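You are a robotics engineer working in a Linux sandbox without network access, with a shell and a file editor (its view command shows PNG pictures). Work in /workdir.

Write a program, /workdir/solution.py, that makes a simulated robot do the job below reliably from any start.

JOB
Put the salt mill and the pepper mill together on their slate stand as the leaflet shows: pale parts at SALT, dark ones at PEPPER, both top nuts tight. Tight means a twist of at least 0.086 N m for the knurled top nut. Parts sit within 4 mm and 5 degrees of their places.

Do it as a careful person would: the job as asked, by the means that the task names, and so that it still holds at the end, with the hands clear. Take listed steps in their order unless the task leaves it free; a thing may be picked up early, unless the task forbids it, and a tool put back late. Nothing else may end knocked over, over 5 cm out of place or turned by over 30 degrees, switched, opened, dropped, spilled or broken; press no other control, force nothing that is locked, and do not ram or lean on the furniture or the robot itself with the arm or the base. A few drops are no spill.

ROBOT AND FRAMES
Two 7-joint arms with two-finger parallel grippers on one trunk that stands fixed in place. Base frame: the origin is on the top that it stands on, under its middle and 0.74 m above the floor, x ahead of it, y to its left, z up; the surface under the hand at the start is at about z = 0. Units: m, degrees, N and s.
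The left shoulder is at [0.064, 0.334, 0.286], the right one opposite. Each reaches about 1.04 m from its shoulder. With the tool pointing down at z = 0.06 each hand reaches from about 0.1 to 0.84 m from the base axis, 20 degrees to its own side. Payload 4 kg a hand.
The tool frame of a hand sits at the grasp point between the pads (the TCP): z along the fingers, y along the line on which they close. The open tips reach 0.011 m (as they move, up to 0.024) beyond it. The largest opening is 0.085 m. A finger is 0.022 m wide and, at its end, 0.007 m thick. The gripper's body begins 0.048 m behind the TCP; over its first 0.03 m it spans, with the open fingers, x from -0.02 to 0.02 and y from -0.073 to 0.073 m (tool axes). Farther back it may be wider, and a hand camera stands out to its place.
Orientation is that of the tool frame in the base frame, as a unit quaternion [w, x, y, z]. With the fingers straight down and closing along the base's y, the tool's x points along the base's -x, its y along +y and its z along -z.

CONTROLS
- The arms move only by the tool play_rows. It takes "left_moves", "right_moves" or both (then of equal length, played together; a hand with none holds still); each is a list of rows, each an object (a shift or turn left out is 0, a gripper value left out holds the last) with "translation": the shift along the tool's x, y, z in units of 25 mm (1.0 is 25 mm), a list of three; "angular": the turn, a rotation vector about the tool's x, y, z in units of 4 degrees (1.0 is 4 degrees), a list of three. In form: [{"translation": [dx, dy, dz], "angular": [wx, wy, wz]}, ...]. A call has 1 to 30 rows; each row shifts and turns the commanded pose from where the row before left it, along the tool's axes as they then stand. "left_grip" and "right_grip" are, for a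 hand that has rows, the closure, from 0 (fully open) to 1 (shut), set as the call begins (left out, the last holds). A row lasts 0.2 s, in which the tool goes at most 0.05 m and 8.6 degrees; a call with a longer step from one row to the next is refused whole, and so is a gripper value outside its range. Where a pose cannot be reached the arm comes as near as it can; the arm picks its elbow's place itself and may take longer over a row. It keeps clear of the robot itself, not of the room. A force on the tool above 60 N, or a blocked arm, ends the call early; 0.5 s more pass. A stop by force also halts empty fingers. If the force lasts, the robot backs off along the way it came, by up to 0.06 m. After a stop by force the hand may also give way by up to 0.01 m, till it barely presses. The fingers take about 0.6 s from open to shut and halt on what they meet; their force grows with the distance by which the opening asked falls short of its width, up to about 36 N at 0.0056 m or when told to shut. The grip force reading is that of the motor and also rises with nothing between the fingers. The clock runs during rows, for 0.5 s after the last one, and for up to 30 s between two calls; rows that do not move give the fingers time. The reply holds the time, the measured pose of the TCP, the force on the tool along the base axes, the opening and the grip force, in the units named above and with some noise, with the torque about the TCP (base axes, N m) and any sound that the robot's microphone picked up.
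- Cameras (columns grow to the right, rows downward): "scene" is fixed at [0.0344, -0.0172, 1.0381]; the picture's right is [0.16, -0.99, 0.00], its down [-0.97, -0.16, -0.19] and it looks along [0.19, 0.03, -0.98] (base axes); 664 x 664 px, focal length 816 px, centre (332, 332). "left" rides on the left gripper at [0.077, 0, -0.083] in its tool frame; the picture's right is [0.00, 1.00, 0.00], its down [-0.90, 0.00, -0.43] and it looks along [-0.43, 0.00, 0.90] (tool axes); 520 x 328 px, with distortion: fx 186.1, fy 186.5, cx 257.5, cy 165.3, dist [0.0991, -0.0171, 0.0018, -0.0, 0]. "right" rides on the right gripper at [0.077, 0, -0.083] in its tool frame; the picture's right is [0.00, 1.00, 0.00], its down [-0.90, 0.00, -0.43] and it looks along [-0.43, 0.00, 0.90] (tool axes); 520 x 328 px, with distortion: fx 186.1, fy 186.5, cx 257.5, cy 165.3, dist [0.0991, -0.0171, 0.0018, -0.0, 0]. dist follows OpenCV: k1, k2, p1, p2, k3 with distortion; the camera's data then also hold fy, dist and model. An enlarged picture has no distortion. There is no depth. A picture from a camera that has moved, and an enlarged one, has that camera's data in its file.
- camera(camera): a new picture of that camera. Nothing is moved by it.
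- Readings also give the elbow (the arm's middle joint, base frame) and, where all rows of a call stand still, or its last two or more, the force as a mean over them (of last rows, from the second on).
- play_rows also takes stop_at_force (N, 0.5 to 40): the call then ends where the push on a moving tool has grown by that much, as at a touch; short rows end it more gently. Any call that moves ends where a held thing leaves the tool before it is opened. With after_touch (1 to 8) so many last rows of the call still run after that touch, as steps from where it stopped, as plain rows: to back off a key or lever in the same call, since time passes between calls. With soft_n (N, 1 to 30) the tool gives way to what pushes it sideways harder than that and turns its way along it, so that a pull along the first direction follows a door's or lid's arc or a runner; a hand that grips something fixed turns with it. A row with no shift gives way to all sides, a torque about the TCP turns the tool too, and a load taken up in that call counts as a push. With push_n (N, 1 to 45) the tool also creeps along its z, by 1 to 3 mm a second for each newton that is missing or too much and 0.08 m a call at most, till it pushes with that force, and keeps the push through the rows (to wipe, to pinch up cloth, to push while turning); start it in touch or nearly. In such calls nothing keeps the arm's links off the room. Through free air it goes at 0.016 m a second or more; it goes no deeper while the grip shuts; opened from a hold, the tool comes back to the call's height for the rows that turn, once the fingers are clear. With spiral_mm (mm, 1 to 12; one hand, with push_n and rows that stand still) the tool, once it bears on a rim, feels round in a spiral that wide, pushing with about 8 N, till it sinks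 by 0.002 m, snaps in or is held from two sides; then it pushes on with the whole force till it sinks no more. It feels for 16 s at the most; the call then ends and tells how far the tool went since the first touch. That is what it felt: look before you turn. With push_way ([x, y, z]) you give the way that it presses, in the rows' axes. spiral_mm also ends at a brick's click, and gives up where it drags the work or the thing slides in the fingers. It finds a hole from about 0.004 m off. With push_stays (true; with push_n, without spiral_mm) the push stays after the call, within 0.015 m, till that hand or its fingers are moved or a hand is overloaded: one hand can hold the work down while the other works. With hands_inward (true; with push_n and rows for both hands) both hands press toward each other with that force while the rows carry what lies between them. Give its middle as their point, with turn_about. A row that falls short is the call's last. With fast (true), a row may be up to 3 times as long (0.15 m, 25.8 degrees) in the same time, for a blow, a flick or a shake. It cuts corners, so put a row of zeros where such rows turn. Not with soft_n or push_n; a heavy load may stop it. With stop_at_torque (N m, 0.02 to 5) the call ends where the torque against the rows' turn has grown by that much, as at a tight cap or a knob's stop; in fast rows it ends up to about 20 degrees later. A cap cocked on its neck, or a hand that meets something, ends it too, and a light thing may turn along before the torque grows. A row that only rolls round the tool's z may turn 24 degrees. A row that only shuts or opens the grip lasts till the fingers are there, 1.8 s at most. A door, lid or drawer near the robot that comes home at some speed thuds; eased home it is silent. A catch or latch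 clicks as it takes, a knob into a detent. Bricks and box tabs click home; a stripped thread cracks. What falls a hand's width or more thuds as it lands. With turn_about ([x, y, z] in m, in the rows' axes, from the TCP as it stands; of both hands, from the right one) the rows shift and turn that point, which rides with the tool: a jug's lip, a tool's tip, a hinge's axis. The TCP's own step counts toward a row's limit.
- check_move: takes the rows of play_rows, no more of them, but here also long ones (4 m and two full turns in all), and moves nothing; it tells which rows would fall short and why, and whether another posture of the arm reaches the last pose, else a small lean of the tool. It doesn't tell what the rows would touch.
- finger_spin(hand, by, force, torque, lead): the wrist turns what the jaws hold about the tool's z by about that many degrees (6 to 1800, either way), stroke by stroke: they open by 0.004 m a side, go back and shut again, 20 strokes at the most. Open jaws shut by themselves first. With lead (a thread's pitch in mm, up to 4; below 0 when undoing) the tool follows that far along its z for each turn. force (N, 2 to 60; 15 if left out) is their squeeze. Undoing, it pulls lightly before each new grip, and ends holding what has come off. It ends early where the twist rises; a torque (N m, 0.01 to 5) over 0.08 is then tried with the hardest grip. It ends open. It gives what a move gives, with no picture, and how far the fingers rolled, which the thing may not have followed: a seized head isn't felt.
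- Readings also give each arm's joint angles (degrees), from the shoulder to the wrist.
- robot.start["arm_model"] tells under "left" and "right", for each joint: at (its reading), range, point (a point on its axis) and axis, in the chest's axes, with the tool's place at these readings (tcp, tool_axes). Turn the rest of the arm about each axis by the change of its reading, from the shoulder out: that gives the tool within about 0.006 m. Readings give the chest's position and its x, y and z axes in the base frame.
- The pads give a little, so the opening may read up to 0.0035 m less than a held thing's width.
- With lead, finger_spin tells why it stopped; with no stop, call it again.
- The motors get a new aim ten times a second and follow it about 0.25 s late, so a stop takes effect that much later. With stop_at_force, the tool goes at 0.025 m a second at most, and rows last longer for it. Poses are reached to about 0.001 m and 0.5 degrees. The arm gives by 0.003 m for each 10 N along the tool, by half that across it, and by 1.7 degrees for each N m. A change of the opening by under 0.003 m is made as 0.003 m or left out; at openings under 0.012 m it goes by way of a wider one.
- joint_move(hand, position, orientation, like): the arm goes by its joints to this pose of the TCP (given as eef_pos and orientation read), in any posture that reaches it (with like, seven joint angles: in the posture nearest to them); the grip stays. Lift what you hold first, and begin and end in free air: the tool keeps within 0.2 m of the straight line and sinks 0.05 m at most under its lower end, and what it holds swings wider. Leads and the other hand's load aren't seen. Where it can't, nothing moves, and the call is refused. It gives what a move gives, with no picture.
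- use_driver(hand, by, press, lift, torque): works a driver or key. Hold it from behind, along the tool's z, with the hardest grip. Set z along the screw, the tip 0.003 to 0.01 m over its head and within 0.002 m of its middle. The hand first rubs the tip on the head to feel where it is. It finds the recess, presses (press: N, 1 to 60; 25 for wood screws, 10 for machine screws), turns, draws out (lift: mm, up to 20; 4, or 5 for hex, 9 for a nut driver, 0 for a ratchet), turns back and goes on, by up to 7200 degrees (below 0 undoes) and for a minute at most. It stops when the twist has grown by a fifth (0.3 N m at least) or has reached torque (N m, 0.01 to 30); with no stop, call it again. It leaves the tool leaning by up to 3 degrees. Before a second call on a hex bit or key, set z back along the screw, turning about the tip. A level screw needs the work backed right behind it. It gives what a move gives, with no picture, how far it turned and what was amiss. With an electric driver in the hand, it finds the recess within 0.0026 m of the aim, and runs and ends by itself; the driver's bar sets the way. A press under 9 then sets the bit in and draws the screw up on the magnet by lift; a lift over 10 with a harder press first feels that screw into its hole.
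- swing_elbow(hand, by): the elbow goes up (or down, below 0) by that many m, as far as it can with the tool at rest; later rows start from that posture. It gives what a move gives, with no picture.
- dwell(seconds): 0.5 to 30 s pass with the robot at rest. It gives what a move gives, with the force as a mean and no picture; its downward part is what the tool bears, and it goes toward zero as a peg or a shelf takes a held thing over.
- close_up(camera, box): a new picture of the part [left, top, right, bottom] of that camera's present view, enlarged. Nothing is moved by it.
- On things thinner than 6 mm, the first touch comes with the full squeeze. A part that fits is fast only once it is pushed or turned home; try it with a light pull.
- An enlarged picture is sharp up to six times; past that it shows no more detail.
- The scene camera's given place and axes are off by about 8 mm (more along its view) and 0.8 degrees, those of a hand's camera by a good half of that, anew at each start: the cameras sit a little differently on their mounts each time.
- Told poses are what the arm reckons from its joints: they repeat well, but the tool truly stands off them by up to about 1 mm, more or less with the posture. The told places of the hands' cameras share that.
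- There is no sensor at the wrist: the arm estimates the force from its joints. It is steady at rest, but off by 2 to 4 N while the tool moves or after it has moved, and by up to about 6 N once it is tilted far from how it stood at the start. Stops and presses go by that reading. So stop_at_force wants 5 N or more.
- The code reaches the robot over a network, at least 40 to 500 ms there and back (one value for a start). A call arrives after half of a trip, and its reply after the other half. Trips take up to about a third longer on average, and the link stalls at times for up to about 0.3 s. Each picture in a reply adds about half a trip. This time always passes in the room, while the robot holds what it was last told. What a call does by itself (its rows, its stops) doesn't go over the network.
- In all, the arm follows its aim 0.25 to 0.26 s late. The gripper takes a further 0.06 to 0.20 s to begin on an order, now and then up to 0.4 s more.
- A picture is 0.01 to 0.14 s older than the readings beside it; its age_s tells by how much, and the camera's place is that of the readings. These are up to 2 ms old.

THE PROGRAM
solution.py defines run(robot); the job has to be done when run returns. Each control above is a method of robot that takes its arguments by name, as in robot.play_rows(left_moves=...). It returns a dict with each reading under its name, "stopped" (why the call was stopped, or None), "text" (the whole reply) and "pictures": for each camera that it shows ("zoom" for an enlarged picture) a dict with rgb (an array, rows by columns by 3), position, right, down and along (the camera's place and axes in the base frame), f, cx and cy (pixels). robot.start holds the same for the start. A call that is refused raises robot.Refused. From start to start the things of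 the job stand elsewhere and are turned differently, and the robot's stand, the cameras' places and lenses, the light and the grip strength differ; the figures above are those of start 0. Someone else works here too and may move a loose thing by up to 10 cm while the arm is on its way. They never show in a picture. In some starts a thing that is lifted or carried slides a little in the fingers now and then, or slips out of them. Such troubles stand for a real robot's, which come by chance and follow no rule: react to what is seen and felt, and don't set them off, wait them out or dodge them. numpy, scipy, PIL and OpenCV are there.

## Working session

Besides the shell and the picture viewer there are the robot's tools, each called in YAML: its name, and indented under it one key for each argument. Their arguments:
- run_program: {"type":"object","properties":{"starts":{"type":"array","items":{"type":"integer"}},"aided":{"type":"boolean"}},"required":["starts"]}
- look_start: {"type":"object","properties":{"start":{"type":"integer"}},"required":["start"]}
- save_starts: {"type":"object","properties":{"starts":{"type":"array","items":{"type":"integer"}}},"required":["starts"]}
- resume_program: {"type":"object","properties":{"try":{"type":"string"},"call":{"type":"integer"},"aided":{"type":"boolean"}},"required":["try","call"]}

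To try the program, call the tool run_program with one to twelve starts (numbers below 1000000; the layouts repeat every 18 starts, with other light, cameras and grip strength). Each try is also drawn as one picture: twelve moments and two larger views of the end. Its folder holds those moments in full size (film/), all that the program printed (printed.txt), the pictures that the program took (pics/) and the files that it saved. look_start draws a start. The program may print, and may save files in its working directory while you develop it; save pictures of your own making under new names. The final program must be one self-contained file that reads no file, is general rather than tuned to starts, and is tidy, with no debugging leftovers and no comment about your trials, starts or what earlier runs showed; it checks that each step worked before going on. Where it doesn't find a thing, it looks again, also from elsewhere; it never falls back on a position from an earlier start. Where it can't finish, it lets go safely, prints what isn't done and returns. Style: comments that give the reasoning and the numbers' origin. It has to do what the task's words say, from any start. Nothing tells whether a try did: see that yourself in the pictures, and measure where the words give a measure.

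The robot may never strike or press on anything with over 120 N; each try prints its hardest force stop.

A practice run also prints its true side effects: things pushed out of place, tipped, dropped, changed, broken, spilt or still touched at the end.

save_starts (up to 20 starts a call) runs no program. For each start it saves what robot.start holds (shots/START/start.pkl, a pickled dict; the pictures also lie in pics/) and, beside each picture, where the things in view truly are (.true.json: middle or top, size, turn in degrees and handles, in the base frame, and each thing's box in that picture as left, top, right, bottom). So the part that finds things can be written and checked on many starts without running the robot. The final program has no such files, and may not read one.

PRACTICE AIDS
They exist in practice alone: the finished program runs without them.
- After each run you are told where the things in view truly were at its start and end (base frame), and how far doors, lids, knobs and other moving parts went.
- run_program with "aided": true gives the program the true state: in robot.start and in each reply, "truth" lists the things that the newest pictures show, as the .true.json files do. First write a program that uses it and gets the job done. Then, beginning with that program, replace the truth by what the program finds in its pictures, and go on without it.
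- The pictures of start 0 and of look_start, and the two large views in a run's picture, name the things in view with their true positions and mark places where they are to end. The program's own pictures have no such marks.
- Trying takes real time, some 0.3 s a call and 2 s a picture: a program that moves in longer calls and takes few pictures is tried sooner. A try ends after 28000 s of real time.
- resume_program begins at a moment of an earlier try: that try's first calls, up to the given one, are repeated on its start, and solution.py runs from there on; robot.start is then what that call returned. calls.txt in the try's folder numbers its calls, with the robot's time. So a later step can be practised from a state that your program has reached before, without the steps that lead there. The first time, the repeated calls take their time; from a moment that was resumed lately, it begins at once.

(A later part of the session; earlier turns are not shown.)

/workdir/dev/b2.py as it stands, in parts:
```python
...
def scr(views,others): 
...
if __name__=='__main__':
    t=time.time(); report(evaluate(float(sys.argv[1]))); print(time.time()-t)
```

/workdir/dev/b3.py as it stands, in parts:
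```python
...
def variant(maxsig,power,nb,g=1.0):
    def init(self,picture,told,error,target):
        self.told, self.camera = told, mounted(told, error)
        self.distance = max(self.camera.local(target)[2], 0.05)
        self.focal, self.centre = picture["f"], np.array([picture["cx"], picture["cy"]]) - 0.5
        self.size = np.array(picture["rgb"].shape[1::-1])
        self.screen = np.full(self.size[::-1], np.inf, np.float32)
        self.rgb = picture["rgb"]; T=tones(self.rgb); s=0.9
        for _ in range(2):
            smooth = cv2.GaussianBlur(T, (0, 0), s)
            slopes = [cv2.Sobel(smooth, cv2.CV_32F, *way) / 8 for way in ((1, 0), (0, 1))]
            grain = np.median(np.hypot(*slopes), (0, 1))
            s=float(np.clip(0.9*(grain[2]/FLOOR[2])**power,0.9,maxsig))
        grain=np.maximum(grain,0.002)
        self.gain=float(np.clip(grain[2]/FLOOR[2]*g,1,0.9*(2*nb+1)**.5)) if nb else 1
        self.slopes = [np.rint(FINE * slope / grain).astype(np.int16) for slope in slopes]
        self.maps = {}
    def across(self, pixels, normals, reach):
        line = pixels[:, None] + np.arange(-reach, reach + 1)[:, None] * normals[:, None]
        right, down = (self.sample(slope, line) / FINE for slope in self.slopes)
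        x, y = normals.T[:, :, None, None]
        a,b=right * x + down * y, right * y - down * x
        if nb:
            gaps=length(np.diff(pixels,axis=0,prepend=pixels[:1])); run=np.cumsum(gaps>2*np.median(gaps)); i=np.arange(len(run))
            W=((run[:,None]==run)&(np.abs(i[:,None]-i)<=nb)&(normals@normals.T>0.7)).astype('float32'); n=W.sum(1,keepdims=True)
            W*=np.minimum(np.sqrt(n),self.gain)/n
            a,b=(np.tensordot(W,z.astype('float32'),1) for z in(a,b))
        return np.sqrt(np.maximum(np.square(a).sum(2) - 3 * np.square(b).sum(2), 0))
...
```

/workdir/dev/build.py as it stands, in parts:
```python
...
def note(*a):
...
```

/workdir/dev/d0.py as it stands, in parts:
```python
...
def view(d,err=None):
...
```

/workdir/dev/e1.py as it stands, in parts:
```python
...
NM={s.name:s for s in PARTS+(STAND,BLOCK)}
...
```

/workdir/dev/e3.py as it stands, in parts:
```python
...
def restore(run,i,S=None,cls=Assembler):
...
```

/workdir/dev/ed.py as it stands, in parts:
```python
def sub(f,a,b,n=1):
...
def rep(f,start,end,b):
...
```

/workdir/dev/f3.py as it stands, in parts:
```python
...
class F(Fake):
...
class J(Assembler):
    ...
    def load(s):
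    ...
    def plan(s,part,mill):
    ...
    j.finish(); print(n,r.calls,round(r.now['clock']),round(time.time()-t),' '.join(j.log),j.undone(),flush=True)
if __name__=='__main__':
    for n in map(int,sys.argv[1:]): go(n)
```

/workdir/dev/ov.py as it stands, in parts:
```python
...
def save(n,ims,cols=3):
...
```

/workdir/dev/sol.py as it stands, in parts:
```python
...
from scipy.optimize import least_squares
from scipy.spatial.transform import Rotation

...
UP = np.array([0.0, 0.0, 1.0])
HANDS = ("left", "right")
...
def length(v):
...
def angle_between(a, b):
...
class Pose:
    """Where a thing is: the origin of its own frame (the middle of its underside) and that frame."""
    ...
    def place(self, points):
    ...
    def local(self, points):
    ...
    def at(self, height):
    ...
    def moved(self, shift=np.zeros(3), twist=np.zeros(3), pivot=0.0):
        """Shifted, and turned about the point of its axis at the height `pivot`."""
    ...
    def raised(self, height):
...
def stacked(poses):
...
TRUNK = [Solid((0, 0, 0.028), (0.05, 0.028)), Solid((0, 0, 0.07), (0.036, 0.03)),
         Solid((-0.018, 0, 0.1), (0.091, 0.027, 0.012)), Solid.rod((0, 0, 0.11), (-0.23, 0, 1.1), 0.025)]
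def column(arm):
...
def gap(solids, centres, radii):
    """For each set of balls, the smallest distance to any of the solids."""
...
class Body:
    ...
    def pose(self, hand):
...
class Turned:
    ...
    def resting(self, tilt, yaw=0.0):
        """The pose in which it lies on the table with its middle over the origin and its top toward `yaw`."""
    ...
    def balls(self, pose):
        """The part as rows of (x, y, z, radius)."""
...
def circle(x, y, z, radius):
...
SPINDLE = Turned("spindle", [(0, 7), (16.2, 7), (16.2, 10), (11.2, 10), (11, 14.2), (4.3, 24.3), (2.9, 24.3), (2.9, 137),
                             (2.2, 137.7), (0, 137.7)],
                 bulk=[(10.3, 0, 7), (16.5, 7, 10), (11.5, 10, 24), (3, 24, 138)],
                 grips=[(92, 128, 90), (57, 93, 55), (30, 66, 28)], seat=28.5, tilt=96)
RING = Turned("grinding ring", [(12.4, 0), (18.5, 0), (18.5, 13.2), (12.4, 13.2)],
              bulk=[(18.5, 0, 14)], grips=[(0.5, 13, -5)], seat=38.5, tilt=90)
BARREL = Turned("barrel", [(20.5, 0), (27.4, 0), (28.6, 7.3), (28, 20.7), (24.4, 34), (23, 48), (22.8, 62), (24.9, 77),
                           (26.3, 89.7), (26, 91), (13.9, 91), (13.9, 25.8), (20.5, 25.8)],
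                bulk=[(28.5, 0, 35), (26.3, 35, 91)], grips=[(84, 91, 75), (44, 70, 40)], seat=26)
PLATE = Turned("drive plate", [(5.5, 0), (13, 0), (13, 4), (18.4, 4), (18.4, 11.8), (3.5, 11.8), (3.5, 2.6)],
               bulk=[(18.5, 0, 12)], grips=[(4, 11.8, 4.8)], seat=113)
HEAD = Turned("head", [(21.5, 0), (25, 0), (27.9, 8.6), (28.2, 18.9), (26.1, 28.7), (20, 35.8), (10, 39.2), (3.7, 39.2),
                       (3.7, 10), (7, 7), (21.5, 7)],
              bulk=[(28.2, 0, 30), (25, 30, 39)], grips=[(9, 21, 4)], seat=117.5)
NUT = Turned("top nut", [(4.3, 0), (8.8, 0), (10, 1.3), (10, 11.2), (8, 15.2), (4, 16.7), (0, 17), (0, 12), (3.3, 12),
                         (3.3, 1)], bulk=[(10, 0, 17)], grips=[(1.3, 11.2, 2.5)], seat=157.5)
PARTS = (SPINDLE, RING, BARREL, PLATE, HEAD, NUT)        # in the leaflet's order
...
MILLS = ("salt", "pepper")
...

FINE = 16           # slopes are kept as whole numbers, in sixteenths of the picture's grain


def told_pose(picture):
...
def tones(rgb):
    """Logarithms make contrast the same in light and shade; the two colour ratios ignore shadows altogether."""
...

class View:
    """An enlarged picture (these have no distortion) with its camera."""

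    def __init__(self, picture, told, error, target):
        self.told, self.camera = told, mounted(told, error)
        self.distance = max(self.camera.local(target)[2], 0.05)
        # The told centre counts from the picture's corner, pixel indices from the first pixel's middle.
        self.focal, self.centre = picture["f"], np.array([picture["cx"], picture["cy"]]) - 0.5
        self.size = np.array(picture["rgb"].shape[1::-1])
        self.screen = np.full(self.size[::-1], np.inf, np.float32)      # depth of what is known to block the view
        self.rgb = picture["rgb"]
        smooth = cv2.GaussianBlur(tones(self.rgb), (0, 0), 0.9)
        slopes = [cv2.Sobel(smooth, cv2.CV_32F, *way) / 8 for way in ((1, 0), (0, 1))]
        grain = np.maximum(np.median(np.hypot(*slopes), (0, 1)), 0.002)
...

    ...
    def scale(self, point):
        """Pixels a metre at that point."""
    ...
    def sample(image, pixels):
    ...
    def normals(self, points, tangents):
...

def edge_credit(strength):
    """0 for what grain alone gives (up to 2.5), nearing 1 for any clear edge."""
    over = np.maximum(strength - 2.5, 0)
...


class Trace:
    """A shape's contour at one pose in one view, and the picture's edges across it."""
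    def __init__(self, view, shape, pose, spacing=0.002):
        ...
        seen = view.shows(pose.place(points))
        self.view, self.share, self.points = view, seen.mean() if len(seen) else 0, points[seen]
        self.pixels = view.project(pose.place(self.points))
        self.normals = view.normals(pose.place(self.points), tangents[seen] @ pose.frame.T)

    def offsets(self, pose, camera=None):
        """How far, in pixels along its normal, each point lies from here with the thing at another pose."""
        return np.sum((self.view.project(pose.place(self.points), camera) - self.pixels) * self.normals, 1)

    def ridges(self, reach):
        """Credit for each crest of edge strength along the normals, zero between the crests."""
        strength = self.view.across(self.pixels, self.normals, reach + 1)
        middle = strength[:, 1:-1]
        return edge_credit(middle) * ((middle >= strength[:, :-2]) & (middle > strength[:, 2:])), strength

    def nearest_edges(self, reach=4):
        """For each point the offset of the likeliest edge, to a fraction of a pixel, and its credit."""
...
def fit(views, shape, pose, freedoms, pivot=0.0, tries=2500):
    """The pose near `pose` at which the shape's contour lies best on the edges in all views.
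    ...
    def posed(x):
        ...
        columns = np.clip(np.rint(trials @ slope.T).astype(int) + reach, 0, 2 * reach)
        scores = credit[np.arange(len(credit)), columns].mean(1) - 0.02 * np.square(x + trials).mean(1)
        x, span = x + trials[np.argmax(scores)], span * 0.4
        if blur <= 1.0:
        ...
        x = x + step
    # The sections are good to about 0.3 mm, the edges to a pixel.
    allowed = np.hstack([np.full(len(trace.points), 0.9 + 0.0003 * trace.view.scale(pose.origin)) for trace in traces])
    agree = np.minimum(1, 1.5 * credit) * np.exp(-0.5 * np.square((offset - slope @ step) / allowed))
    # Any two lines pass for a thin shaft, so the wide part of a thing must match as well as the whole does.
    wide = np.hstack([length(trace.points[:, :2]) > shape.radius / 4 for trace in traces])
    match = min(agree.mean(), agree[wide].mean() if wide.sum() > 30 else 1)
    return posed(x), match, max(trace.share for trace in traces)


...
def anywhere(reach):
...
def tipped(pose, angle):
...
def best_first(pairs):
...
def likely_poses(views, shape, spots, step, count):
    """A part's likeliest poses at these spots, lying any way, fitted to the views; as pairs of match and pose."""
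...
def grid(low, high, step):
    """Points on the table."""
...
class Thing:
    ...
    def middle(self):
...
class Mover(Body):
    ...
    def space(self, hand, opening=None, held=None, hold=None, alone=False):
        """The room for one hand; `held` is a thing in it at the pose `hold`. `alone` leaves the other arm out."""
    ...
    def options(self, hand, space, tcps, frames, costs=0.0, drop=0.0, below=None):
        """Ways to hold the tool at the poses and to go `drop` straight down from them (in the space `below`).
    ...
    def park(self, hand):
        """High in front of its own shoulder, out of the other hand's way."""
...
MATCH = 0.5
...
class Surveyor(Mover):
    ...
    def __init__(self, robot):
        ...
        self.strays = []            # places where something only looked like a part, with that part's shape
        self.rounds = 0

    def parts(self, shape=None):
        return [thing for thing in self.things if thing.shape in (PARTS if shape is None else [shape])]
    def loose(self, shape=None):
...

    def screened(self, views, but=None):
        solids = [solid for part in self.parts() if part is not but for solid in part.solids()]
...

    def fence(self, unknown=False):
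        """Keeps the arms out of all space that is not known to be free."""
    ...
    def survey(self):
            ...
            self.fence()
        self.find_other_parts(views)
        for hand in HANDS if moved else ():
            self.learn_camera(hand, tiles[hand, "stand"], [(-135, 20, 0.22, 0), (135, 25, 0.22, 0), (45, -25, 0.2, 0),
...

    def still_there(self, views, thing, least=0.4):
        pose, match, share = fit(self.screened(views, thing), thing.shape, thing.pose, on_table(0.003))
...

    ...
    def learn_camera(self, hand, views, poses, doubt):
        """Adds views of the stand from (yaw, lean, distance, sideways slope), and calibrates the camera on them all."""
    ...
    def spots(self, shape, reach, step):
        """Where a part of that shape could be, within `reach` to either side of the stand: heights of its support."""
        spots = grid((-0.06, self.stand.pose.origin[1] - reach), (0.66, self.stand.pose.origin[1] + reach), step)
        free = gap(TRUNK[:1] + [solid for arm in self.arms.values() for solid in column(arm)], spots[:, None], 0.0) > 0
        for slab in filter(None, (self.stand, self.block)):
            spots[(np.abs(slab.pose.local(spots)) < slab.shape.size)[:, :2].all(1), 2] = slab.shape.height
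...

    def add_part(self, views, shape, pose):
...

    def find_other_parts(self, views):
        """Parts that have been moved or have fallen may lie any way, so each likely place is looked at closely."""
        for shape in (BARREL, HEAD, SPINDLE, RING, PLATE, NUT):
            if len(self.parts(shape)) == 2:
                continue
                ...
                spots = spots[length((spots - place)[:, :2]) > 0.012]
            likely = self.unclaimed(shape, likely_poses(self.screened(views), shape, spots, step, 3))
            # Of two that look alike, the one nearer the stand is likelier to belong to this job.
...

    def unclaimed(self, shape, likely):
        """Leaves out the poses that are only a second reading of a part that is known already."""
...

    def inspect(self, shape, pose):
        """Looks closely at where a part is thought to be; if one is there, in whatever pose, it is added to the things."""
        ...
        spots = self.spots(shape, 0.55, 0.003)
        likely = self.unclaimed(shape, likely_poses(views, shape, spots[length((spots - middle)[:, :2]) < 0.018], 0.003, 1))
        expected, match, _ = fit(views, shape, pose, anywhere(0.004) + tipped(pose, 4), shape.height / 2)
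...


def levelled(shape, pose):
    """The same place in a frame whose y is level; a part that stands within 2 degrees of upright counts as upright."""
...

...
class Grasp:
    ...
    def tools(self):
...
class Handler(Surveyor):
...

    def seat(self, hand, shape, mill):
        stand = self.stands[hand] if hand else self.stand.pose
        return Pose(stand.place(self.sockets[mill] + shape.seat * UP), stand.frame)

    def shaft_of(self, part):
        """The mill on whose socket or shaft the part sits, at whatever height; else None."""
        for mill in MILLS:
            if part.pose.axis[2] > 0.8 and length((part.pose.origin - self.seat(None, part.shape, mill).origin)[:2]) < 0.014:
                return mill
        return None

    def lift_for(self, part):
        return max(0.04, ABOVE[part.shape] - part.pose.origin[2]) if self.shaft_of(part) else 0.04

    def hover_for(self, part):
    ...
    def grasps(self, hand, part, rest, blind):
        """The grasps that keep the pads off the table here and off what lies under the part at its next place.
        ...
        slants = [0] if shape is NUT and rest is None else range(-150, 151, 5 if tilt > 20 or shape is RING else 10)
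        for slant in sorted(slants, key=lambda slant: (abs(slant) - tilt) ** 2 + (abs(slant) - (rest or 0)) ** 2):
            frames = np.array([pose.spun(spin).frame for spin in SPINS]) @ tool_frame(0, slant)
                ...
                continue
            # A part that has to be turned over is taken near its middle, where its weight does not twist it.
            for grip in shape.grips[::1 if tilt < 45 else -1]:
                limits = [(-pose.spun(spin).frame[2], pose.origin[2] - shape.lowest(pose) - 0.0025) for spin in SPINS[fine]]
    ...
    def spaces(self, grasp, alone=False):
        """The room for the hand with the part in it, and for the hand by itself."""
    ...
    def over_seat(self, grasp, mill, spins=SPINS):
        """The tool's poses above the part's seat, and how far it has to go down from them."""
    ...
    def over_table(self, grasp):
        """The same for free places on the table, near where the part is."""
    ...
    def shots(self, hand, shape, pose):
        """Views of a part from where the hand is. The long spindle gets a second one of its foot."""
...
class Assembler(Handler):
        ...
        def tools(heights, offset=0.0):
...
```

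View /workdir/v/m.png

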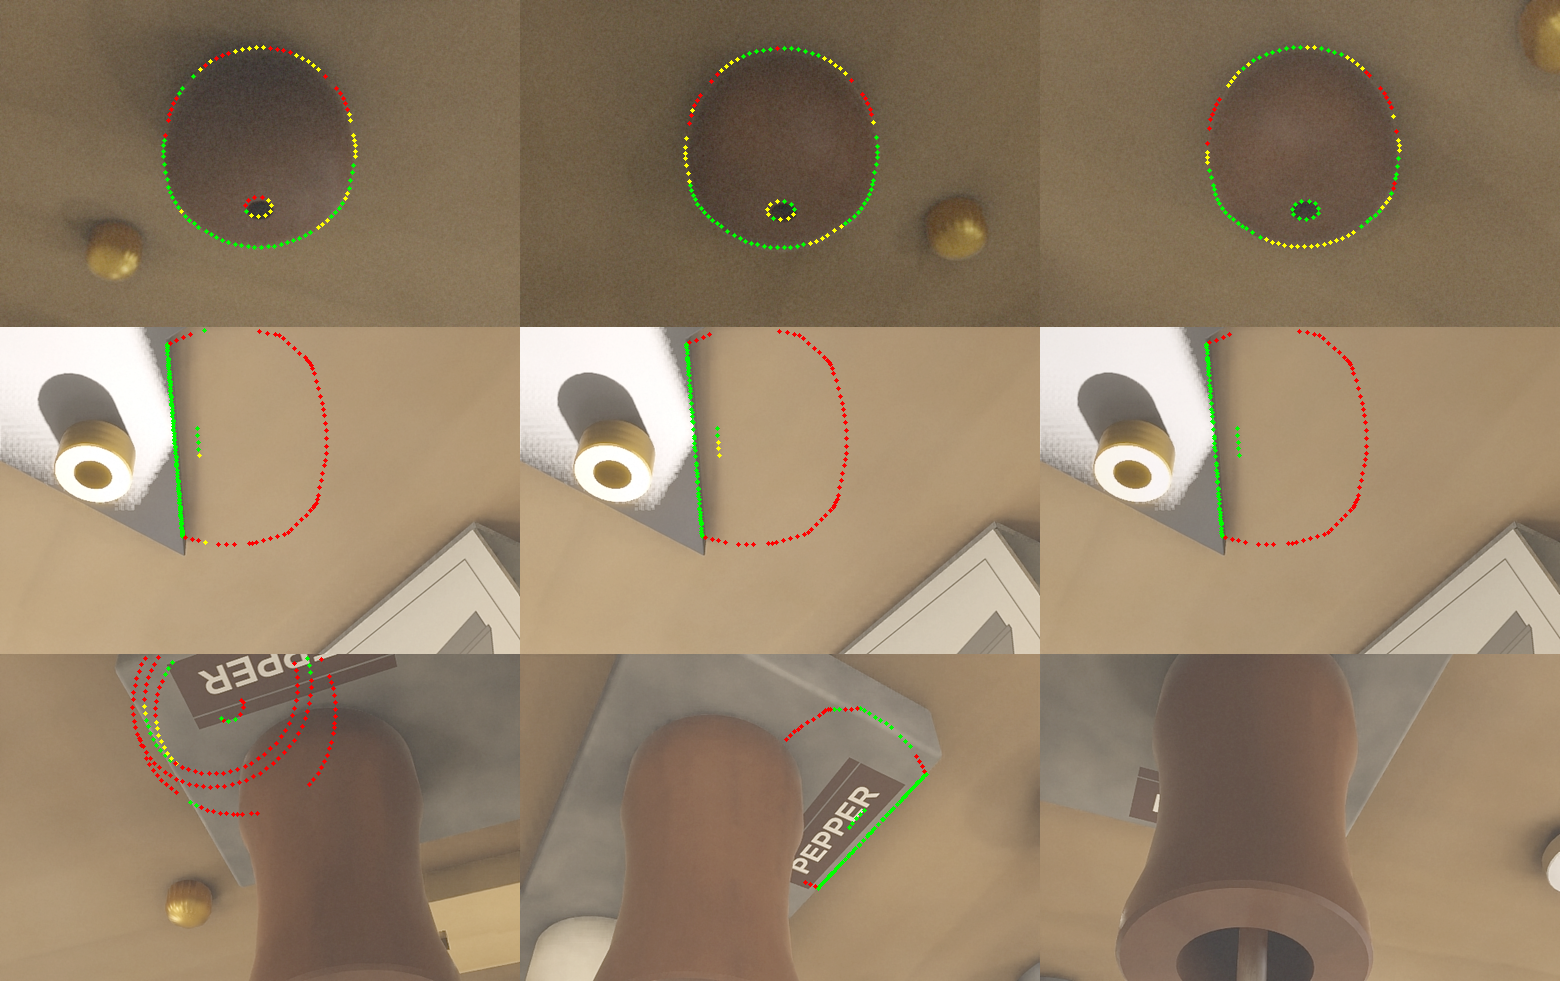

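```bash
cd /workdir/dev; cat ed.py; python3 - <<'EOF'
from ed import *
sub(60,'''FINE = 16           # slopes are kept as whole numbers, in sixteenths of the picture's grain
''','''FINE = 16           # slopes are kept as whole numbers, in sixteenths of the picture's grain
CLEAN = 0.0028      # the grain of a good picture's colour slopes; a poor camera in dim light has four times as much
''')
sub(60,'''class View:
''','''def slopes_of(rgb, blur):
    """The slopes of the tones to the right and downward, and their grain: the size that they have where all is plain."""
    smooth = cv2.GaussianBlur(tones(rgb), (0, 0), blur)
    slopes = [cv2.Sobel(smooth, cv2.CV_32F, *way) / 8 for way in ((1, 0), (0, 1))]
    return slopes, np.maximum(np.median(np.hypot(*slopes), (0, 1)), 0.002)


class View:
''')
rep(60,'''        smooth = cv2.GaussianBlur(tones(self.rgb), (0, 0), 0.9)''','''        self.slopes = [''','''        # A grainy picture is smoothed more; what grain is left is made up for by averaging along the contours.
        self.blur = 0.9 * float(np.clip(slopes_of(self.rgb, 0.9)[1][2] / CLEAN, 1, 5)) ** 0.35
        slopes, grain = slopes_of(self.rgb, self.blur)
        self.graininess = max(1.2 * grain[2] / CLEAN, 1)
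''')
rep(60,'''    def across(self, pixels, normals, reach):''','''def edge_credit''','''    def across(self, pixels, normals, reach):
        """The slopes along and across each normal, in units of the grain, from -reach to reach pixels along it."""
        line = pixels[:, None] + np.arange(-reach, reach + 1)[:, None] * normals[:, None]
        right, down = (self.sample(slope, line) / np.float32(FINE) for slope in self.slopes)
        x, y = normals.T[:, :, None, None].astype(np.float32)
        return right * x + down * y, right * y - down * x


''')
sub(60,'''        self.normals = view.normals(pose.place(self.points), tangents[seen] @ pose.frame.T)
''','''        self.normals = view.normals(pose.place(self.points), tangents[seen] @ pose.frame.T)
        apart = cdist(self.pixels, self.pixels) * view.camera.local(pose.place(self.points))[:, 2:] / (spacing * view.focal)
        # Rims seen edge-on crowd their points onto one line, which must count only once.
        self.weights = 1 / np.exp(-2.5 * np.square(np.minimum(apart, 3))).sum(1)
        # Each point is averaged with two neighbours to either side on its own line.
        order = np.abs(np.arange(len(apart)) - np.arange(len(apart))[:, None])
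        beside = (order <= 2) & (apart <= 1.5 * order) & (self.normals @ self.normals.T > 0.7)
        count = np.maximum(beside.sum(1, keepdims=True), 1)
        self.mixing = (beside * np.minimum(np.sqrt(count), view.graininess) / count).astype(np.float32)
''')
sub(60,'''        strength = self.view.across(self.pixels, self.normals, reach + 1)
''','''        square, skew = (np.square(np.tensordot(self.mixing, slope, 1)).sum(2)
                        for slope in self.view.across(self.pixels, self.normals, reach + 1))
        strength = np.sqrt(np.maximum(square - 3 * skew, 0))
''')
sub(60,'''        scores = credit[np.arange(len(credit)), columns].mean(1) - 0.02 * np.square(x + trials).mean(1)
''','''        weights = np.hstack([trace.weights for trace in traces])
        scores = credit[np.arange(len(credit)), columns] @ weights / weights.sum() - 0.02 * np.square(x + trials).mean(1)
''')
sub(60,'''    # The sections are good to about 0.3 mm, the edges to a pixel.
    allowed = np.hstack([np.full(len(trace.points), 0.9 + 0.0003 * trace.view.scale(pose.origin)) for trace in traces])
''','''    # The sections are good to about 0.3 mm, the edges to the width of the smoothing.
    allowed = np.hstack([np.full(len(trace.points), trace.view.blur + 0.0003 * trace.view.scale(pose.origin))
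                         for trace in traces])
''')
sub(60,'''    match = min(agree.mean(), agree[wide].mean() if wide.sum() > 30 else 1)
''','''    weights = np.hstack([trace.weights for trace in traces])
    match = min(np.average(agree, weights=weights), np.average(agree, weights=weights * wide) if wide.sum() > 30 else 1)
''')
sub(10,'''from scipy.spatial.transform''','''from scipy.spatial.distance import cdist
from scipy.spatial.transform''')
EOF
python3 build.py -; python3 - <<'EOF'
import pickle
for f in('bench.pkl','bench_s.pkl'):
    C=pickle.load(open('/workdir/dev/'+f,'rb'))
    for c in C:
        if c['run']=='024_start24' and c.get('i')==29: c['kind']='neg'
        if c['kind']=='over': c['things']=[t for t in c['things'] if t[1][0][1]>-0.44]
    pickle.dump(C,open('/workdir/dev/'+f,'wb'))
EOF
cat >> b2.py <<'EOF'
EOF
sed -i "s/t=time.time(); report(evaluate(float(sys.argv\[1\]))); print(time.time()-t)/t=time.time(); R=evaluate(float(sys.argv[1])); report(R); print(time.time()-t,[(k,r[1:3],round(float(r[0]),2)) for k,rr in R.items() for r in rr if (r[0]>0.42 if k[0]=='neg' else r[0]<0.55 and sys.argv[1]=='0')])/" b2.py
(B=bench.pkl python3 b2.py 0 > /tmp/a0.txt &  python3 b2.py 4 > /tmp/a4.txt; wait); cat /tmp/a0.txt /tmp/a4.txt
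```

```text
def sub(f,a,b,n=1):
    f='/workdir/dev/src/'+[x for x in __import__('os').listdir('/workdir/dev/src') if x.startswith(str(f))][0]
    s=open(f).read(); assert s.count(a)==n,(f,a,s.count(a)); open(f,'w').write(s.replace(a,b))
def rep(f,start,end,b):
    "replace from `start` up to (not including) `end`"
    f='/workdir/dev/src/'+[x for x in __import__('os').listdir('/workdir/dev/src') if x.startswith(str(f))][0]
    s=open(f).read(); assert s.count(start)==1,(f,start,s.count(start)); i=s.index(start); j=s.index(end,i+len(start)) if end else len(s)
    open(f,'w').write(s[:i]+b+s[j:])
over  pindle 0.55,0.67,0.68|0.79 e0.1 ; g ring 0.57,0.66,0.69|0.84 e0.1 ; barrel 0.63,0.67,0.67|0.78 e0.1 ;  plate 0.62,0.66,0.68|0.76 e0.0 ; head 0.54,0.54,0.56|0.84 e0.3 ; op nut 0.58,0.59,0.60|0.70 e0.5
pos   pindle 0.63,0.71,0.71|0.81 e0.4 ; g ring 0.73,0.82,0.84|0.92 e0.2 ; barrel 0.69,0.72,0.72|0.82 e0.5 ;  plate 0.75,0.85,0.85|0.90 e0.2 ; head 0.65,0.74,0.76|0.83 e0.6 ; op nut 0.67,0.75,0.76|0.88 e0.5
held  pindle 0.47,0.62,0.70|0.84 e3.2 ; g ring 0.88,0.88,0.88|0.96 e1.1 ; barrel 0.74,0.76,0.76|0.82 e2.4 ;  plate 0.48,0.93,0.94|0.97 e1.0 ; head 0.81,0.82,0.84|0.90 e1.8 ; op nut 0.73,0.77,0.82|0.93 e2.6
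neg   pindle 0.79,0.68,0.38,0.36 ; barrel 0.36,0.33,0.33,0.26 ; head 0.72,0.44,0.37,0.35
326.738233089447 [(('held', 'spindle'), ('024_start26', 116), 0.47), (('held', 'drive plate'), ('022_start14', 88), 0.48), (('over', 'head'), ('022_start5', [0.219, 0.205, 0.0]), 0.54), (('over', 'head'), ('023_start5', [0.218, 0.204, 0.0]), 0.54), (('neg', 'head'), ('024_start24', 29), 0.44), (('neg', 'head'), ('024_start27', 29), 0.72), (('neg', 'spindle'), ('024_start26', 43), 0.79), (('neg', 'spindle'), ('024_start26', 49), 0.68)]
over  pindle 0.72,0.73,0.74|0.80 e0.1 ; g ring 0.74,0.75,0.79|0.84 e0.2 ; barrel 0.70,0.72,0.74|0.84 e0.2 ;  plate 0.68,0.72,0.73|0.79 e0.1 ; head 0.61,0.63,0.65|0.77 e0.5 ; op nut 0.62,0.64,0.64|0.70 e1.5
pos   pindle 0.68,0.78,0.78|0.82 e0.4 ; g ring 0.75,0.85,0.85|0.92 e0.2 ; barrel 0.68,0.71,0.76|0.81 e0.5 ;  plate 0.82,0.83,0.84|0.88 e0.2 ; head 0.48,0.74,0.76|0.79 e1.0 ; op nut 0.81,0.81,0.82|0.86 e0.4
held  pindle 0.45,0.61,0.63|0.77 e4.1 ; g ring 0.88,0.88,0.89|0.92 e1.0 ; barrel 0.77,0.77,0.82|0.83 e2.5 ;  plate 0.88,0.88,0.89|0.93 e0.8 ; head 0.79,0.79,0.84|0.85 e1.8 ; op nut 0.70,0.75,0.77|0.86 e1.9
neg   pindle 0.70,0.62,0.38,0.37 ; barrel 0.24,0.23 ; head 0.45,0.45,0.35,0.34
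232.1368227005005 [(('neg', 'head'), ('024_start24', 29), 0.45), (('neg', 'head'), ('024_start24', 205), 0.45), (('neg', 'spindle'), ('024_start26', 43), 0.62), (('neg', 'spindle'), ('024_start26', 49), 0.7)]
```

```bash
cd /workdir/dev; grep -A14 "^STAGED spindle" ../runs/024_start26/notes.txt | grep -v "^still" | cut -c1-150;  grep -E "spindle" ../runs/024_start26/notes.txt | grep -E "likely|inspect|grasp|DONE|TROUBLE" | cut -c1-150| head -30; sed -n 7,30p ../runs/024_start27/notes.txt | grep -E "head" | cut -c1-150; cat > t1.py <<'EOF'
import os; os.environ['B']='bench.pkl'
from b2 import *
ims=[]
for c in [c for c in C if (c['run'],c.get('i')) in eval(sys.argv[1])]:
    V=scr([view(d) for d in c['shots']],c['others']); pose=Pose(*c['pose']); sh=NM[c['shape']]
    if c['kind']=='neg':
        mid=c['shots'][0]['target']; L=likely_poses(V,sh,grid(mid[:2]-.018,mid[:2]+.018,.003),0.003,1)
        if L[0][0]>fit(V,sh,pose,anywhere(0.004)+tipped(pose,4),sh.height/2)[1]: pose=L[0][1]
    p,m,s=fit(V,sh,pose,anywhere(0.004)+tipped(pose,4),sh.height/2); print(c['run'],c['i'],m,s,p.origin*1e3,p.axis)
    for v in V:
        t=Trace(v,sh,p); o,cr=t.nearest_edges(3) if len(t.pixels) else ([],[]); im=np.ascontiguousarray((255*(v.rgb/255.)**0.7).astype('uint8'))
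        for px,n,oo,k in zip(t.pixels,t.normals,o,cr):
            cv2.circle(im,tuple(int(round(x)) for x in px),1,(255,0,0) if k<0.3 else (255,255,0) if abs(oo)>1.5 else (0,255,0),-1)
        ims.append(im)
ov.save('m',ims,3)
EOF
python3 t1.py "[('024_start27',29),('024_start26',43),('024_start26',49),('024_start26',116),('022_start14',88)]"
```

```text
STAGED spindle 90 [349.59, 232.7, 20.0] 253.4
grasp spindle left -50 90 False 115.81
likely spindle [433.06, -215.81, 69.34] 11.53 0.46
inspect spindle [0.42, 0.36, -0.46] 0.46 [(18, 0.37), (20, 0.36), (28, 0.31), (29, 0.3), (13, 0.25)]
likely spindle [222.85, 70.52, 77.62] 34.55 0.33
inspect spindle [4.16, -0.22, -3.48] 0.25 [(21, 0.23), (70, 0.22), (74, 0.22), (77, 0.09), (90, 0.08)]
likely spindle [149.37, -339.6, 2.03] 92.28 0.33
inspect spindle [-0.76, 0.6, -2.51] 0.39 [(99, 0.37), (88, 0.26), (89, 0.24), (80, 0.18), (17, 0.1)]
likely spindle [230.41, -114.2, 60.57] 34.82 0.32
inspect spindle [1.0, -1.81, -1.37] 0.27 [(21, 0.29), (23, 0.28), (31, 0.27), (36, 0.26), (41, 0.25)]
grasp spindle right 0 None False 118.14
inspect spindle [-0.15, -0.11, 0.08] 0.72 [(0, 0.72), (0, 0.72), (6, 0.34), (15, 0.24), (29, 0.21)]
DONE spindle salt 453.3
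TROUBLE 453.3 no spindle was found
likely spindle [513.64, -29.78, 2.46] 91.4 0.53
inspect spindle [5.54, -0.43, 2.17] 0.07 [(71, 0.11), (9, 0.08), (90, 0.06), (89, 0.06), (81, 0.05)]
likely spindle [506.03, -138.91, 10.42] 99.13 0.46
inspect spindle [8.41, -0.76, -2.2] 0.12 [(70, 0.22), (70, 0.22), (82, 0.19), (75, 0.17), (53, 0.15)]
likely spindle [485.95, -119.23, 33.78] 77.93 0.44
inspect spindle [3.52, -0.97, 5.36] 0.11 [(69, 0.24), (92, 0.24), (89, 0.23), (76, 0.12), (84, 0.08)]
likely spindle [483.85, -148.4, 36.21] 72.07 0.36
inspect spindle [4.7, -3.17, 2.99] 0.11 [(71, 0.18), (66, 0.17), (96, 0.17), (47, 0.15), (77, 0.14)]
TROUBLE 591.3 no spindle was found
likely spindle [253.64, -43.55, 95.57] 2.36 0.38
inspect spindle [0.57, 1.04, 0.16] 0.26 [(2, 0.27), (18, 0.26), (22, 0.25), (1, 0.25), (15, 0.24)]
likely spindle [277.07, -154.7, 62.61] 32.34 0.36
inspect spindle [-0.32, -1.3, -3.05] 0.31 [(22, 0.34), (24, 0.32), (28, 0.3), (33, 0.28), (43, 0.26)]
likely spindle [350.02, 227.91, 9.86] 96.02 0.32
inspect spindle [-0.07, 0.43, -1.17] 0.63 [(96, 0.63), (93, 0.56), (89, 0.47), (83, 0.39), (76, 0.34)]
grasp spindle left -50 None False 52.43
inspect spindle [1.21, 0.51, 1.64] 0.77 [(0, 0.77), (2, 0.68), (18, 0.42), (6, 0.42), (16, 0.41)]
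found head [274.57, -246.88, 0.0] 0.93
found head [351.97, 285.15, 0.0] 0.4
likely head [451.19, -453.31, 28.32] 84.33 0.54
inspect head [-4.39, -0.43, -3.67] 0.41 [(69, 0.36), (69, 0.35), (66, 0.26), (111, 0.15), (111, 0.15)]
likely head [387.06, -411.45, 28.59] 107.17 0.53
inspect head [-1.08, -3.26, -3.98] 0.25 [(95, 0.34), (95, 0.31), (53, 0.2), (79, 0.18), (164, 0.16)]
likely head [418.09, -405.9, 28.04] 107.14 0.51
inspect head [0.56, -2.68, -2.82] 0.25 [(90, 0.36), (98, 0.27), (49, 0.21), (132, 0.18), (48, 0.13)]
likely head [354.88, 282.74, 11.5] 1.45 0.47
inspect head [-1.52, 0.69, 3.9] 0.5 [(1, 0.51), (16, 0.3), (18, 0.17), (45, 0.16), (40, 0.16)]
022_start14 88 0.6013066324364246 0.7052631578947368 [255.79 -45.99 218.97] [0.11 0.06 0.99]
024_start26 43 0.789960601236355 0.5404040404040404 [ 442.97 -222.64   -0.14] [-0. -0.  1.]
024_start26 49 0.7184213310702526 0.47413793103448276 [  80.59 -339.66   -2.31] [ 1.   -0.    0.02]
024_start26 116 0.4782007009831306 0.37681159420289856 [256.16 -41.95  79.84] [-0.01 -0.05  1.  ]
024_start27 29 0.7107701169773432 1.0 [353.9  281.95  -4.66] [0.01 0.05 1.  ]
```

View /workdir/v/m.png

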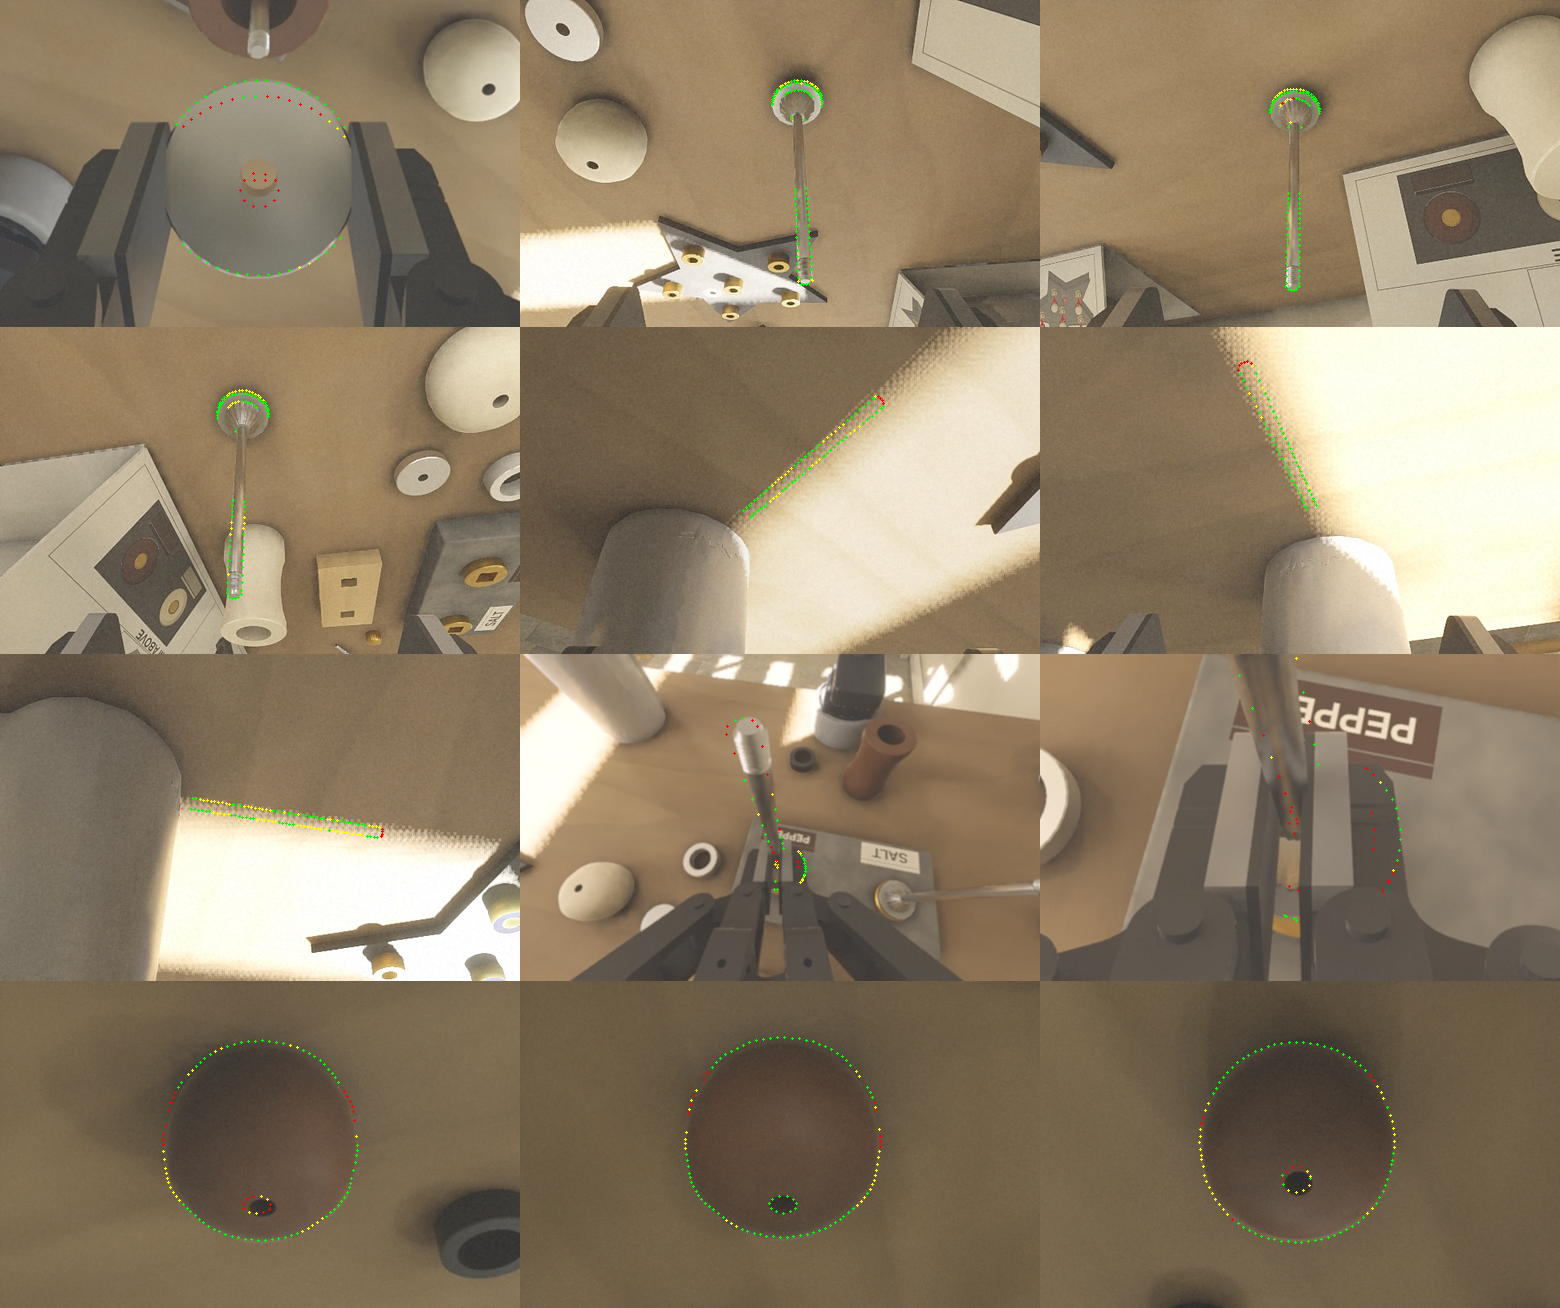

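```bash
cd /workdir/dev; python3 - <<'EOF'
from ed import *
# shaft_of / seat move to the surveyor
rep(85,'''    def seat(self, hand, shape, mill):''','''    def lift_for''','')
sub(80,'''    def screened(self, views, but=None):''','''    def seat(self, hand, shape, mill):
        stand = self.stands[hand] if hand else self.stand.pose
        return Pose(stand.place(self.sockets[mill] + shape.seat * UP), stand.frame)

    def shaft_of(self, part):
        """The mill on whose socket or shaft the part sits, at whatever height; else None."""
        for mill in MILLS:
            off = part.pose.origin - self.seat(None, part.shape, mill).origin
            if part.pose.axis[2] > 0.8 and length(off[:2]) < 0.014 and off[2] > -0.006:
                return mill
        return None

    def screened(self, views, but=None):''')
rep(80,'''    def unclaimed(self, shape, likely):''','''    def inspect(''','''    def possible(self, shape, likely):
        """Leaves out the poses that reach into the robot, or that are only a second reading of a known part."""
        def free(pose):
            others = self.loose() if self.shaft_of(Thing(shape, pose)) else self.parts()
            solids = [solid for part in others for solid in part.solids()] + self.fixed
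            # The solids are up to 4 mm larger than what they cover, and a part may lean on them.
            return (gap(solids, pose.at(shape.height / 2)[None, None], 0.006)[0] > 0
                    and gap(solids, shape.balls(pose)[None, :, :3], -0.004)[0] > 0)

        return [(match, pose) for match, pose in likely if free(pose)]

''')
sub(80,'likely = self.unclaimed(shape, likely_poses(self.screened(views), shape, spots, step, 3))','likely = self.possible(shape, likely_poses(self.screened(views), shape, spots, step, 3))')
rep(80,'''        likely = self.unclaimed(shape, likely_poses(views''','''def levelled''','''        likely = likely_poses(views, shape, spots[length((spots - middle)[:, :2]) < 0.018], 0.003, 1)
        expected, match, share = fit(views, shape, pose, anywhere(0.004) + tipped(pose, 4), shape.height / 2)
        likely = best_first(self.possible(shape, likely + [(match * min(1, 2 * share) + 0.02, expected)]))
        note("inspect", shape.name, (expected.origin - pose.origin) * 1e3, match, share,
             [(round(angle_between(p.axis, UP)), round(float(m), 2)) for m, p in likely[:5]])
        # From so near a part gives 0.63 or more, and a mere look-alike must not be taken.
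        found = bool(likely) and likely[0][0] > MATCH + 0.05
        if found:
            self.add_part(views, shape, likely[0][1])
        return found


''')
sub(80,'''        free = gap(TRUNK[:1] + [solid for arm in self.arms.values() for solid in column(arm)], spots[:, None], 0.0) > 0
''','''        free = gap(self.fixed, spots[:, None], 0.0) > 0
''')
sub(80,'''        self.rounds = 0
''','''        self.rounds = 0
        self.fixed = TRUNK[:1] + column(self.arms["left"]) + column(self.arms["right"])
''')
rep(80,'''        self.find_other_parts(views)
        for hand in HANDS if moved''','''    def still_there''','''        # The hands go lower from here on, so the tall parts are sought first.
        self.find_other_parts(views, (BARREL, SPINDLE))
        for hand in HANDS if moved else ():
            self.learn_camera(hand, tiles[hand, "stand"], [(-135, 20, 0.22, 0), (135, 25, 0.22, 0), (45, -25, 0.2, 0),
                                                           (-45, 0, 0.2, 0)], 0.004)
        self.find_other_parts(views, (HEAD, RING, PLATE, NUT))

''')
sub(80,'''    def find_other_parts(self, views):''','''    def find_other_parts(self, views, shapes):''')
sub(80,'''        for shape in (BARREL, HEAD, SPINDLE, RING, PLATE, NUT):
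            if len(self.parts(shape)) == 2:''','''        for shape in shapes:
            if len(self.parts(shape)) == 2:''')
sub(60,'''    return posed(x), match, max(trace.share for trace in traces)''','''    return posed(x), match, max(trace.share for trace in traces)''')
sub(60,'''        self.view, self.share, self.points = view, seen.mean() if len(seen) else 0, points[seen]
''','''        # Any two lines pass for a thin shaft, so the wide part of a thing is also judged by itself.
        wide = length(points[:, :2]) > shape.radius / 4
        self.view, self.points, self.wide = view, points[seen], wide[seen]
        self.share = min(seen.sum() / max(len(seen), 1), self.wide.sum() / max(wide.sum(), 1))
''')
sub(60,'''    # Any two lines pass for a thin shaft, so the wide part of a thing must match as well as the whole does.
    wide = np.hstack([length(trace.points[:, :2]) > shape.radius / 4 for trace in traces])
    weights = np.hstack([trace.weights for trace in traces])
''','''    weights, wide = np.hstack([(trace.weights, trace.wide) for trace in traces])
''')
EOF
python3 build.py -; cat > t2.py <<'EOF'
from e3 import *
for run in ('024_start20','024_start26','024_start27'):
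    S=shots(run); j,S=restore(run,len(S)-1,S); part=[p for p in j.loose(BARREL)][0]
    print(run,part.middle(),part.pose.axis,j.sides)
    for rest in (None,0,90):
        for hand in HANDS:
            for g in j.grasps(hand,part,rest,False):
                t,f=stacked(g.tools()); drop=j.hover_for(part)
                o=j.options(hand,j.space(hand,g.opening,alone=True),t+drop*UP,f,0.,drop)
                goals,down=j.over_table(g) if rest is not None else j.over_seat(g,'pepper'); l,e=j.spaces(g,alone=True)
                print(' ',rest,hand,g.slant,len(g.spins),len(o),len(j.options(hand,l,*stacked(goals),0.,down,e)))
EOF
python3 t2.py 2>&1 | head -40
```

```text
024_start20 [ 0.37 -0.29  0.05] [-0.    0.01 -1.  ] (np.float64(-0.39357876021964955), np.float64(0.26095485992877887))
  90 left -135 24 0 209
  90 left 135 24 0 178
  90 left -130 24 0 268
  90 left 130 24 0 234
  90 left -140 24 0 168
  90 left 140 24 0 110
  90 left -125 24 0 310
  90 left 125 24 0 295
  90 left -145 24 0 129
  90 left 145 24 0 55
  90 left -120 24 0 367
  90 left 120 24 0 295
  90 left -150 24 0 94
  90 left 150 24 0 0
  90 left -115 24 0 421
  90 left 115 24 0 339
  90 right -135 24 0 106
  90 right 135 24 0 146
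  90 right -130 24 0 143
  90 right 130 24 0 189
  90 right -140 24 0 74
  90 right 140 24 0 59
  90 right -125 24 0 157
  90 right 125 24 0 218
  90 right -145 24 0 51
  90 right 145 24 0 13
  90 right -120 24 0 203
  90 right 120 24 0 224
  90 right -150 24 0 42
  90 right 150 24 0 0
  90 right -115 24 0 261
  90 right 115 24 0 285
024_start26 [0.43 0.15 0.04] [ 0.  0. -1.] (np.float64(-0.28698453661828327), np.float64(0.33628388776247775))
  90 left -135 24 0 119
  90 left 135 24 0 118
  90 left -130 24 0 179
  90 left 130 24 0 152
  90 left -140 24 0 88
  90 left 140 24 0 72
```

```bash
cd /workdir/dev; python3 - <<'EOF'
from ed import *
sub(50,'grips=[(84, 91, 75), (44, 70, 40)], seat=26)','grips=[(84, 91, 75), (44, 70, 40), (6, 22, 5)], seat=26)')
sub(85,'''            # A part that has to be turned over is taken near its middle, where its weight does not twist it.
            for grip in shape.grips[::1 if tilt < 45 else -1]:''','''            for grip in grips:''')
sub(85,'''        for slant in sorted(slants,''','''        # A part that has to be turned over is taken near its middle, where its weight twists it least.
        grips = sorted(shape.grips, key=lambda grip: (tilt > 45) * abs(grip[0] + grip[1] - shape.height))
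        for slant in sorted(slants,''')
EOF
python3 build.py -; cat > t3.py <<'EOF'
"planning stress test: a part in an odd pose at a random place, at the stage where it is needed"
from f3 import *
def stage(n,shape):
    r=F(n); j=r.job=J(r); j.log=[]; j.load(); j.fence()
    for h in HANDS: j.line(h,j.aim[h].raised(0.37-j.aim[h].origin[2]),0.03)
    for h in HANDS: j.park(h)
    for sh in PARTS[:PARTS.index(shape)]:
        for p,m in zip(j.parts(sh),MILLS): p.mill=m; p.pose=j.seat(None,sh,m)
    return j
def scatter(j,part,tilt,rng):
    while True:
        a=rng.random(); base=part.pose.origin*(1-a)+a*j.stand.pose.origin; spot=(base+rng.normal(0,0.05,3))*[1,1,0]
        pose=part.shape.resting(tilt,rng.uniform(0,360)).moved(spot)
        b=part.shape.balls(pose)
        sol_=TRUNK+j.fixed+j.bounds[2:]+[s for t in j.things if t is not part for s in t.solids()]
        if spot[0]>-0.04 and gap(sol_,b[None,:,:3],b[:,3]*0.9)[0]>0.0: return pose
if __name__=='__main__':
  rng=np.random.default_rng(int(sys.argv[2]))
  for shape,tilt in eval(sys.argv[1]):
    out=[]; t=time.time()
    for k in range(int(sys.argv[3])):
        n=int(rng.integers(16)); j=stage(n,shape); part=j.loose(shape)[0]; part.pose=levelled(shape,scatter(j,part,tilt,rng))
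        c=part.middle(); j.sides=min(j.sides[0],c[1]-.06),max(j.sides[1],c[1]+.06); j.fence()
        try: j.plan(part,'salt'); out.append(j.log[-1][3:])
        except NoWay:
            d=j.stand.pose.local(c); out.append(f'FAIL({n}:{c[0]*1e3:.0f},{d[0]*1e3:.0f},{d[1]*1e3:.0f})')
    print(shape.name,tilt,round(time.time()-t),' '.join(out),flush=True)
EOF
(timeout 560 python3 t3.py "[(BARREL,0),(BARREL,90),(BARREL,180),(PLATE,0),(PLATE,180),(RING,0),(SPINDLE,96)]" 1 12 > /tmp/a0.txt &  timeout 560 python3 t3.py "[(HEAD,0),(HEAD,102),(HEAD,180),(NUT,0),(NUT,90),(NUT,180),(RING,90)]" 2 12 > /tmp/a4.txt; wait); cat /tmp/a0.txt /tmp/a4.txt
```

```text
barrel 0 6 l-10 r-10 r-10 l-10 l-10 r-10 r-10 l-10 l-10 l-10 r-10 l-10
barrel 90 8 l45 l55 l-75 r-50 r-45 l-80 l-45 l-45 l-75 l-60 FAIL(1:149,-99,36) l-50
barrel 180 4 l-135>90 r-135>90 l-135>90 l-135>90 l-135>90 l-135>90 r-135>90 r-135>90 l-135>90 l-135>90 r135>90 l-135>90
drive plate 0 3 FAIL(5:104,-94,35) r0 l0 l0 l20 l-40 l0 l0 l0 l0 l0 l0
drive plate 180 5 FAIL(3:340,92,116) FAIL(3:266,18,234) FAIL(13:78,-170,350) FAIL(14:338,90,145) FAIL(12:211,-37,121) FAIL(1:270,22,150) FAIL(15:181,-67,121) FAIL(14:211,-37,193) FAIL(10:320,72,56) FAIL(10:450,202,55) FAIL(5:89,-109,41) FAIL(0:225,27,174)
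grinding ring 0 8 r-25 r-25 r-25 r-25 r-25 r-25 r-25 r-25 r-25 r-25 r-25 r-25
spindle 96 9 r-65 FAIL(14:442,194,-129) l-55 l-50 FAIL(3:319,71,-68) FAIL(9:316,68,4) r-50 FAIL(0:310,112,-1) FAIL(13:395,147,-121) l-50 l-70 r-55
head 0 3 r-10 l0 l0 r-10 r-10 r0 r0 r0 r0 r-10 r0 r0
head 102 7 r85 FAIL(1:155,-93,-22) r50 r-80 r-50 l-75 r-55 l-100>45 l-85 r-80 l-90 r-50
head 180 4 r125>70 r125>70 r125>70 r125>70 r125>70 r125>70 r125>70 r125>70 r125>70 l125>70 r125>70 r120>70
top nut 0 5 r20>0 r-10>0 l0 r0 l10>0 l20>0 l0 FAIL(13:308,60,44) l0 l20>0 FAIL(1:312,64,36) l0
top nut 90 4 l-45>0 FAIL(12:350,102,88) FAIL(3:313,65,50) FAIL(10:273,25,122) FAIL(12:313,65,118) l-45>0 FAIL(6:212,-36,292) FAIL(6:291,43,123) FAIL(0:266,68,0) l-65>0 r-65>0 l-45>0
top nut 180 4 l-135>90 l-135>90 FAIL(0:137,-61,-8) l-135>90 l-135>90 l-135>90 l-135>90 l-135>90 l-135>90 l-135>90 l-135>90 l-135>90
grinding ring 90 10 FAIL(13:180,-68,-128) r-45 FAIL(12:119,-129,10) FAIL(7:380,132,-137) FAIL(14:296,48,-142) r-55 FAIL(15:290,42,130) FAIL(15:163,-85,-108) r-55>0 r-65 FAIL(8:180,-68,-12) FAIL(14:390,142,-193)
```

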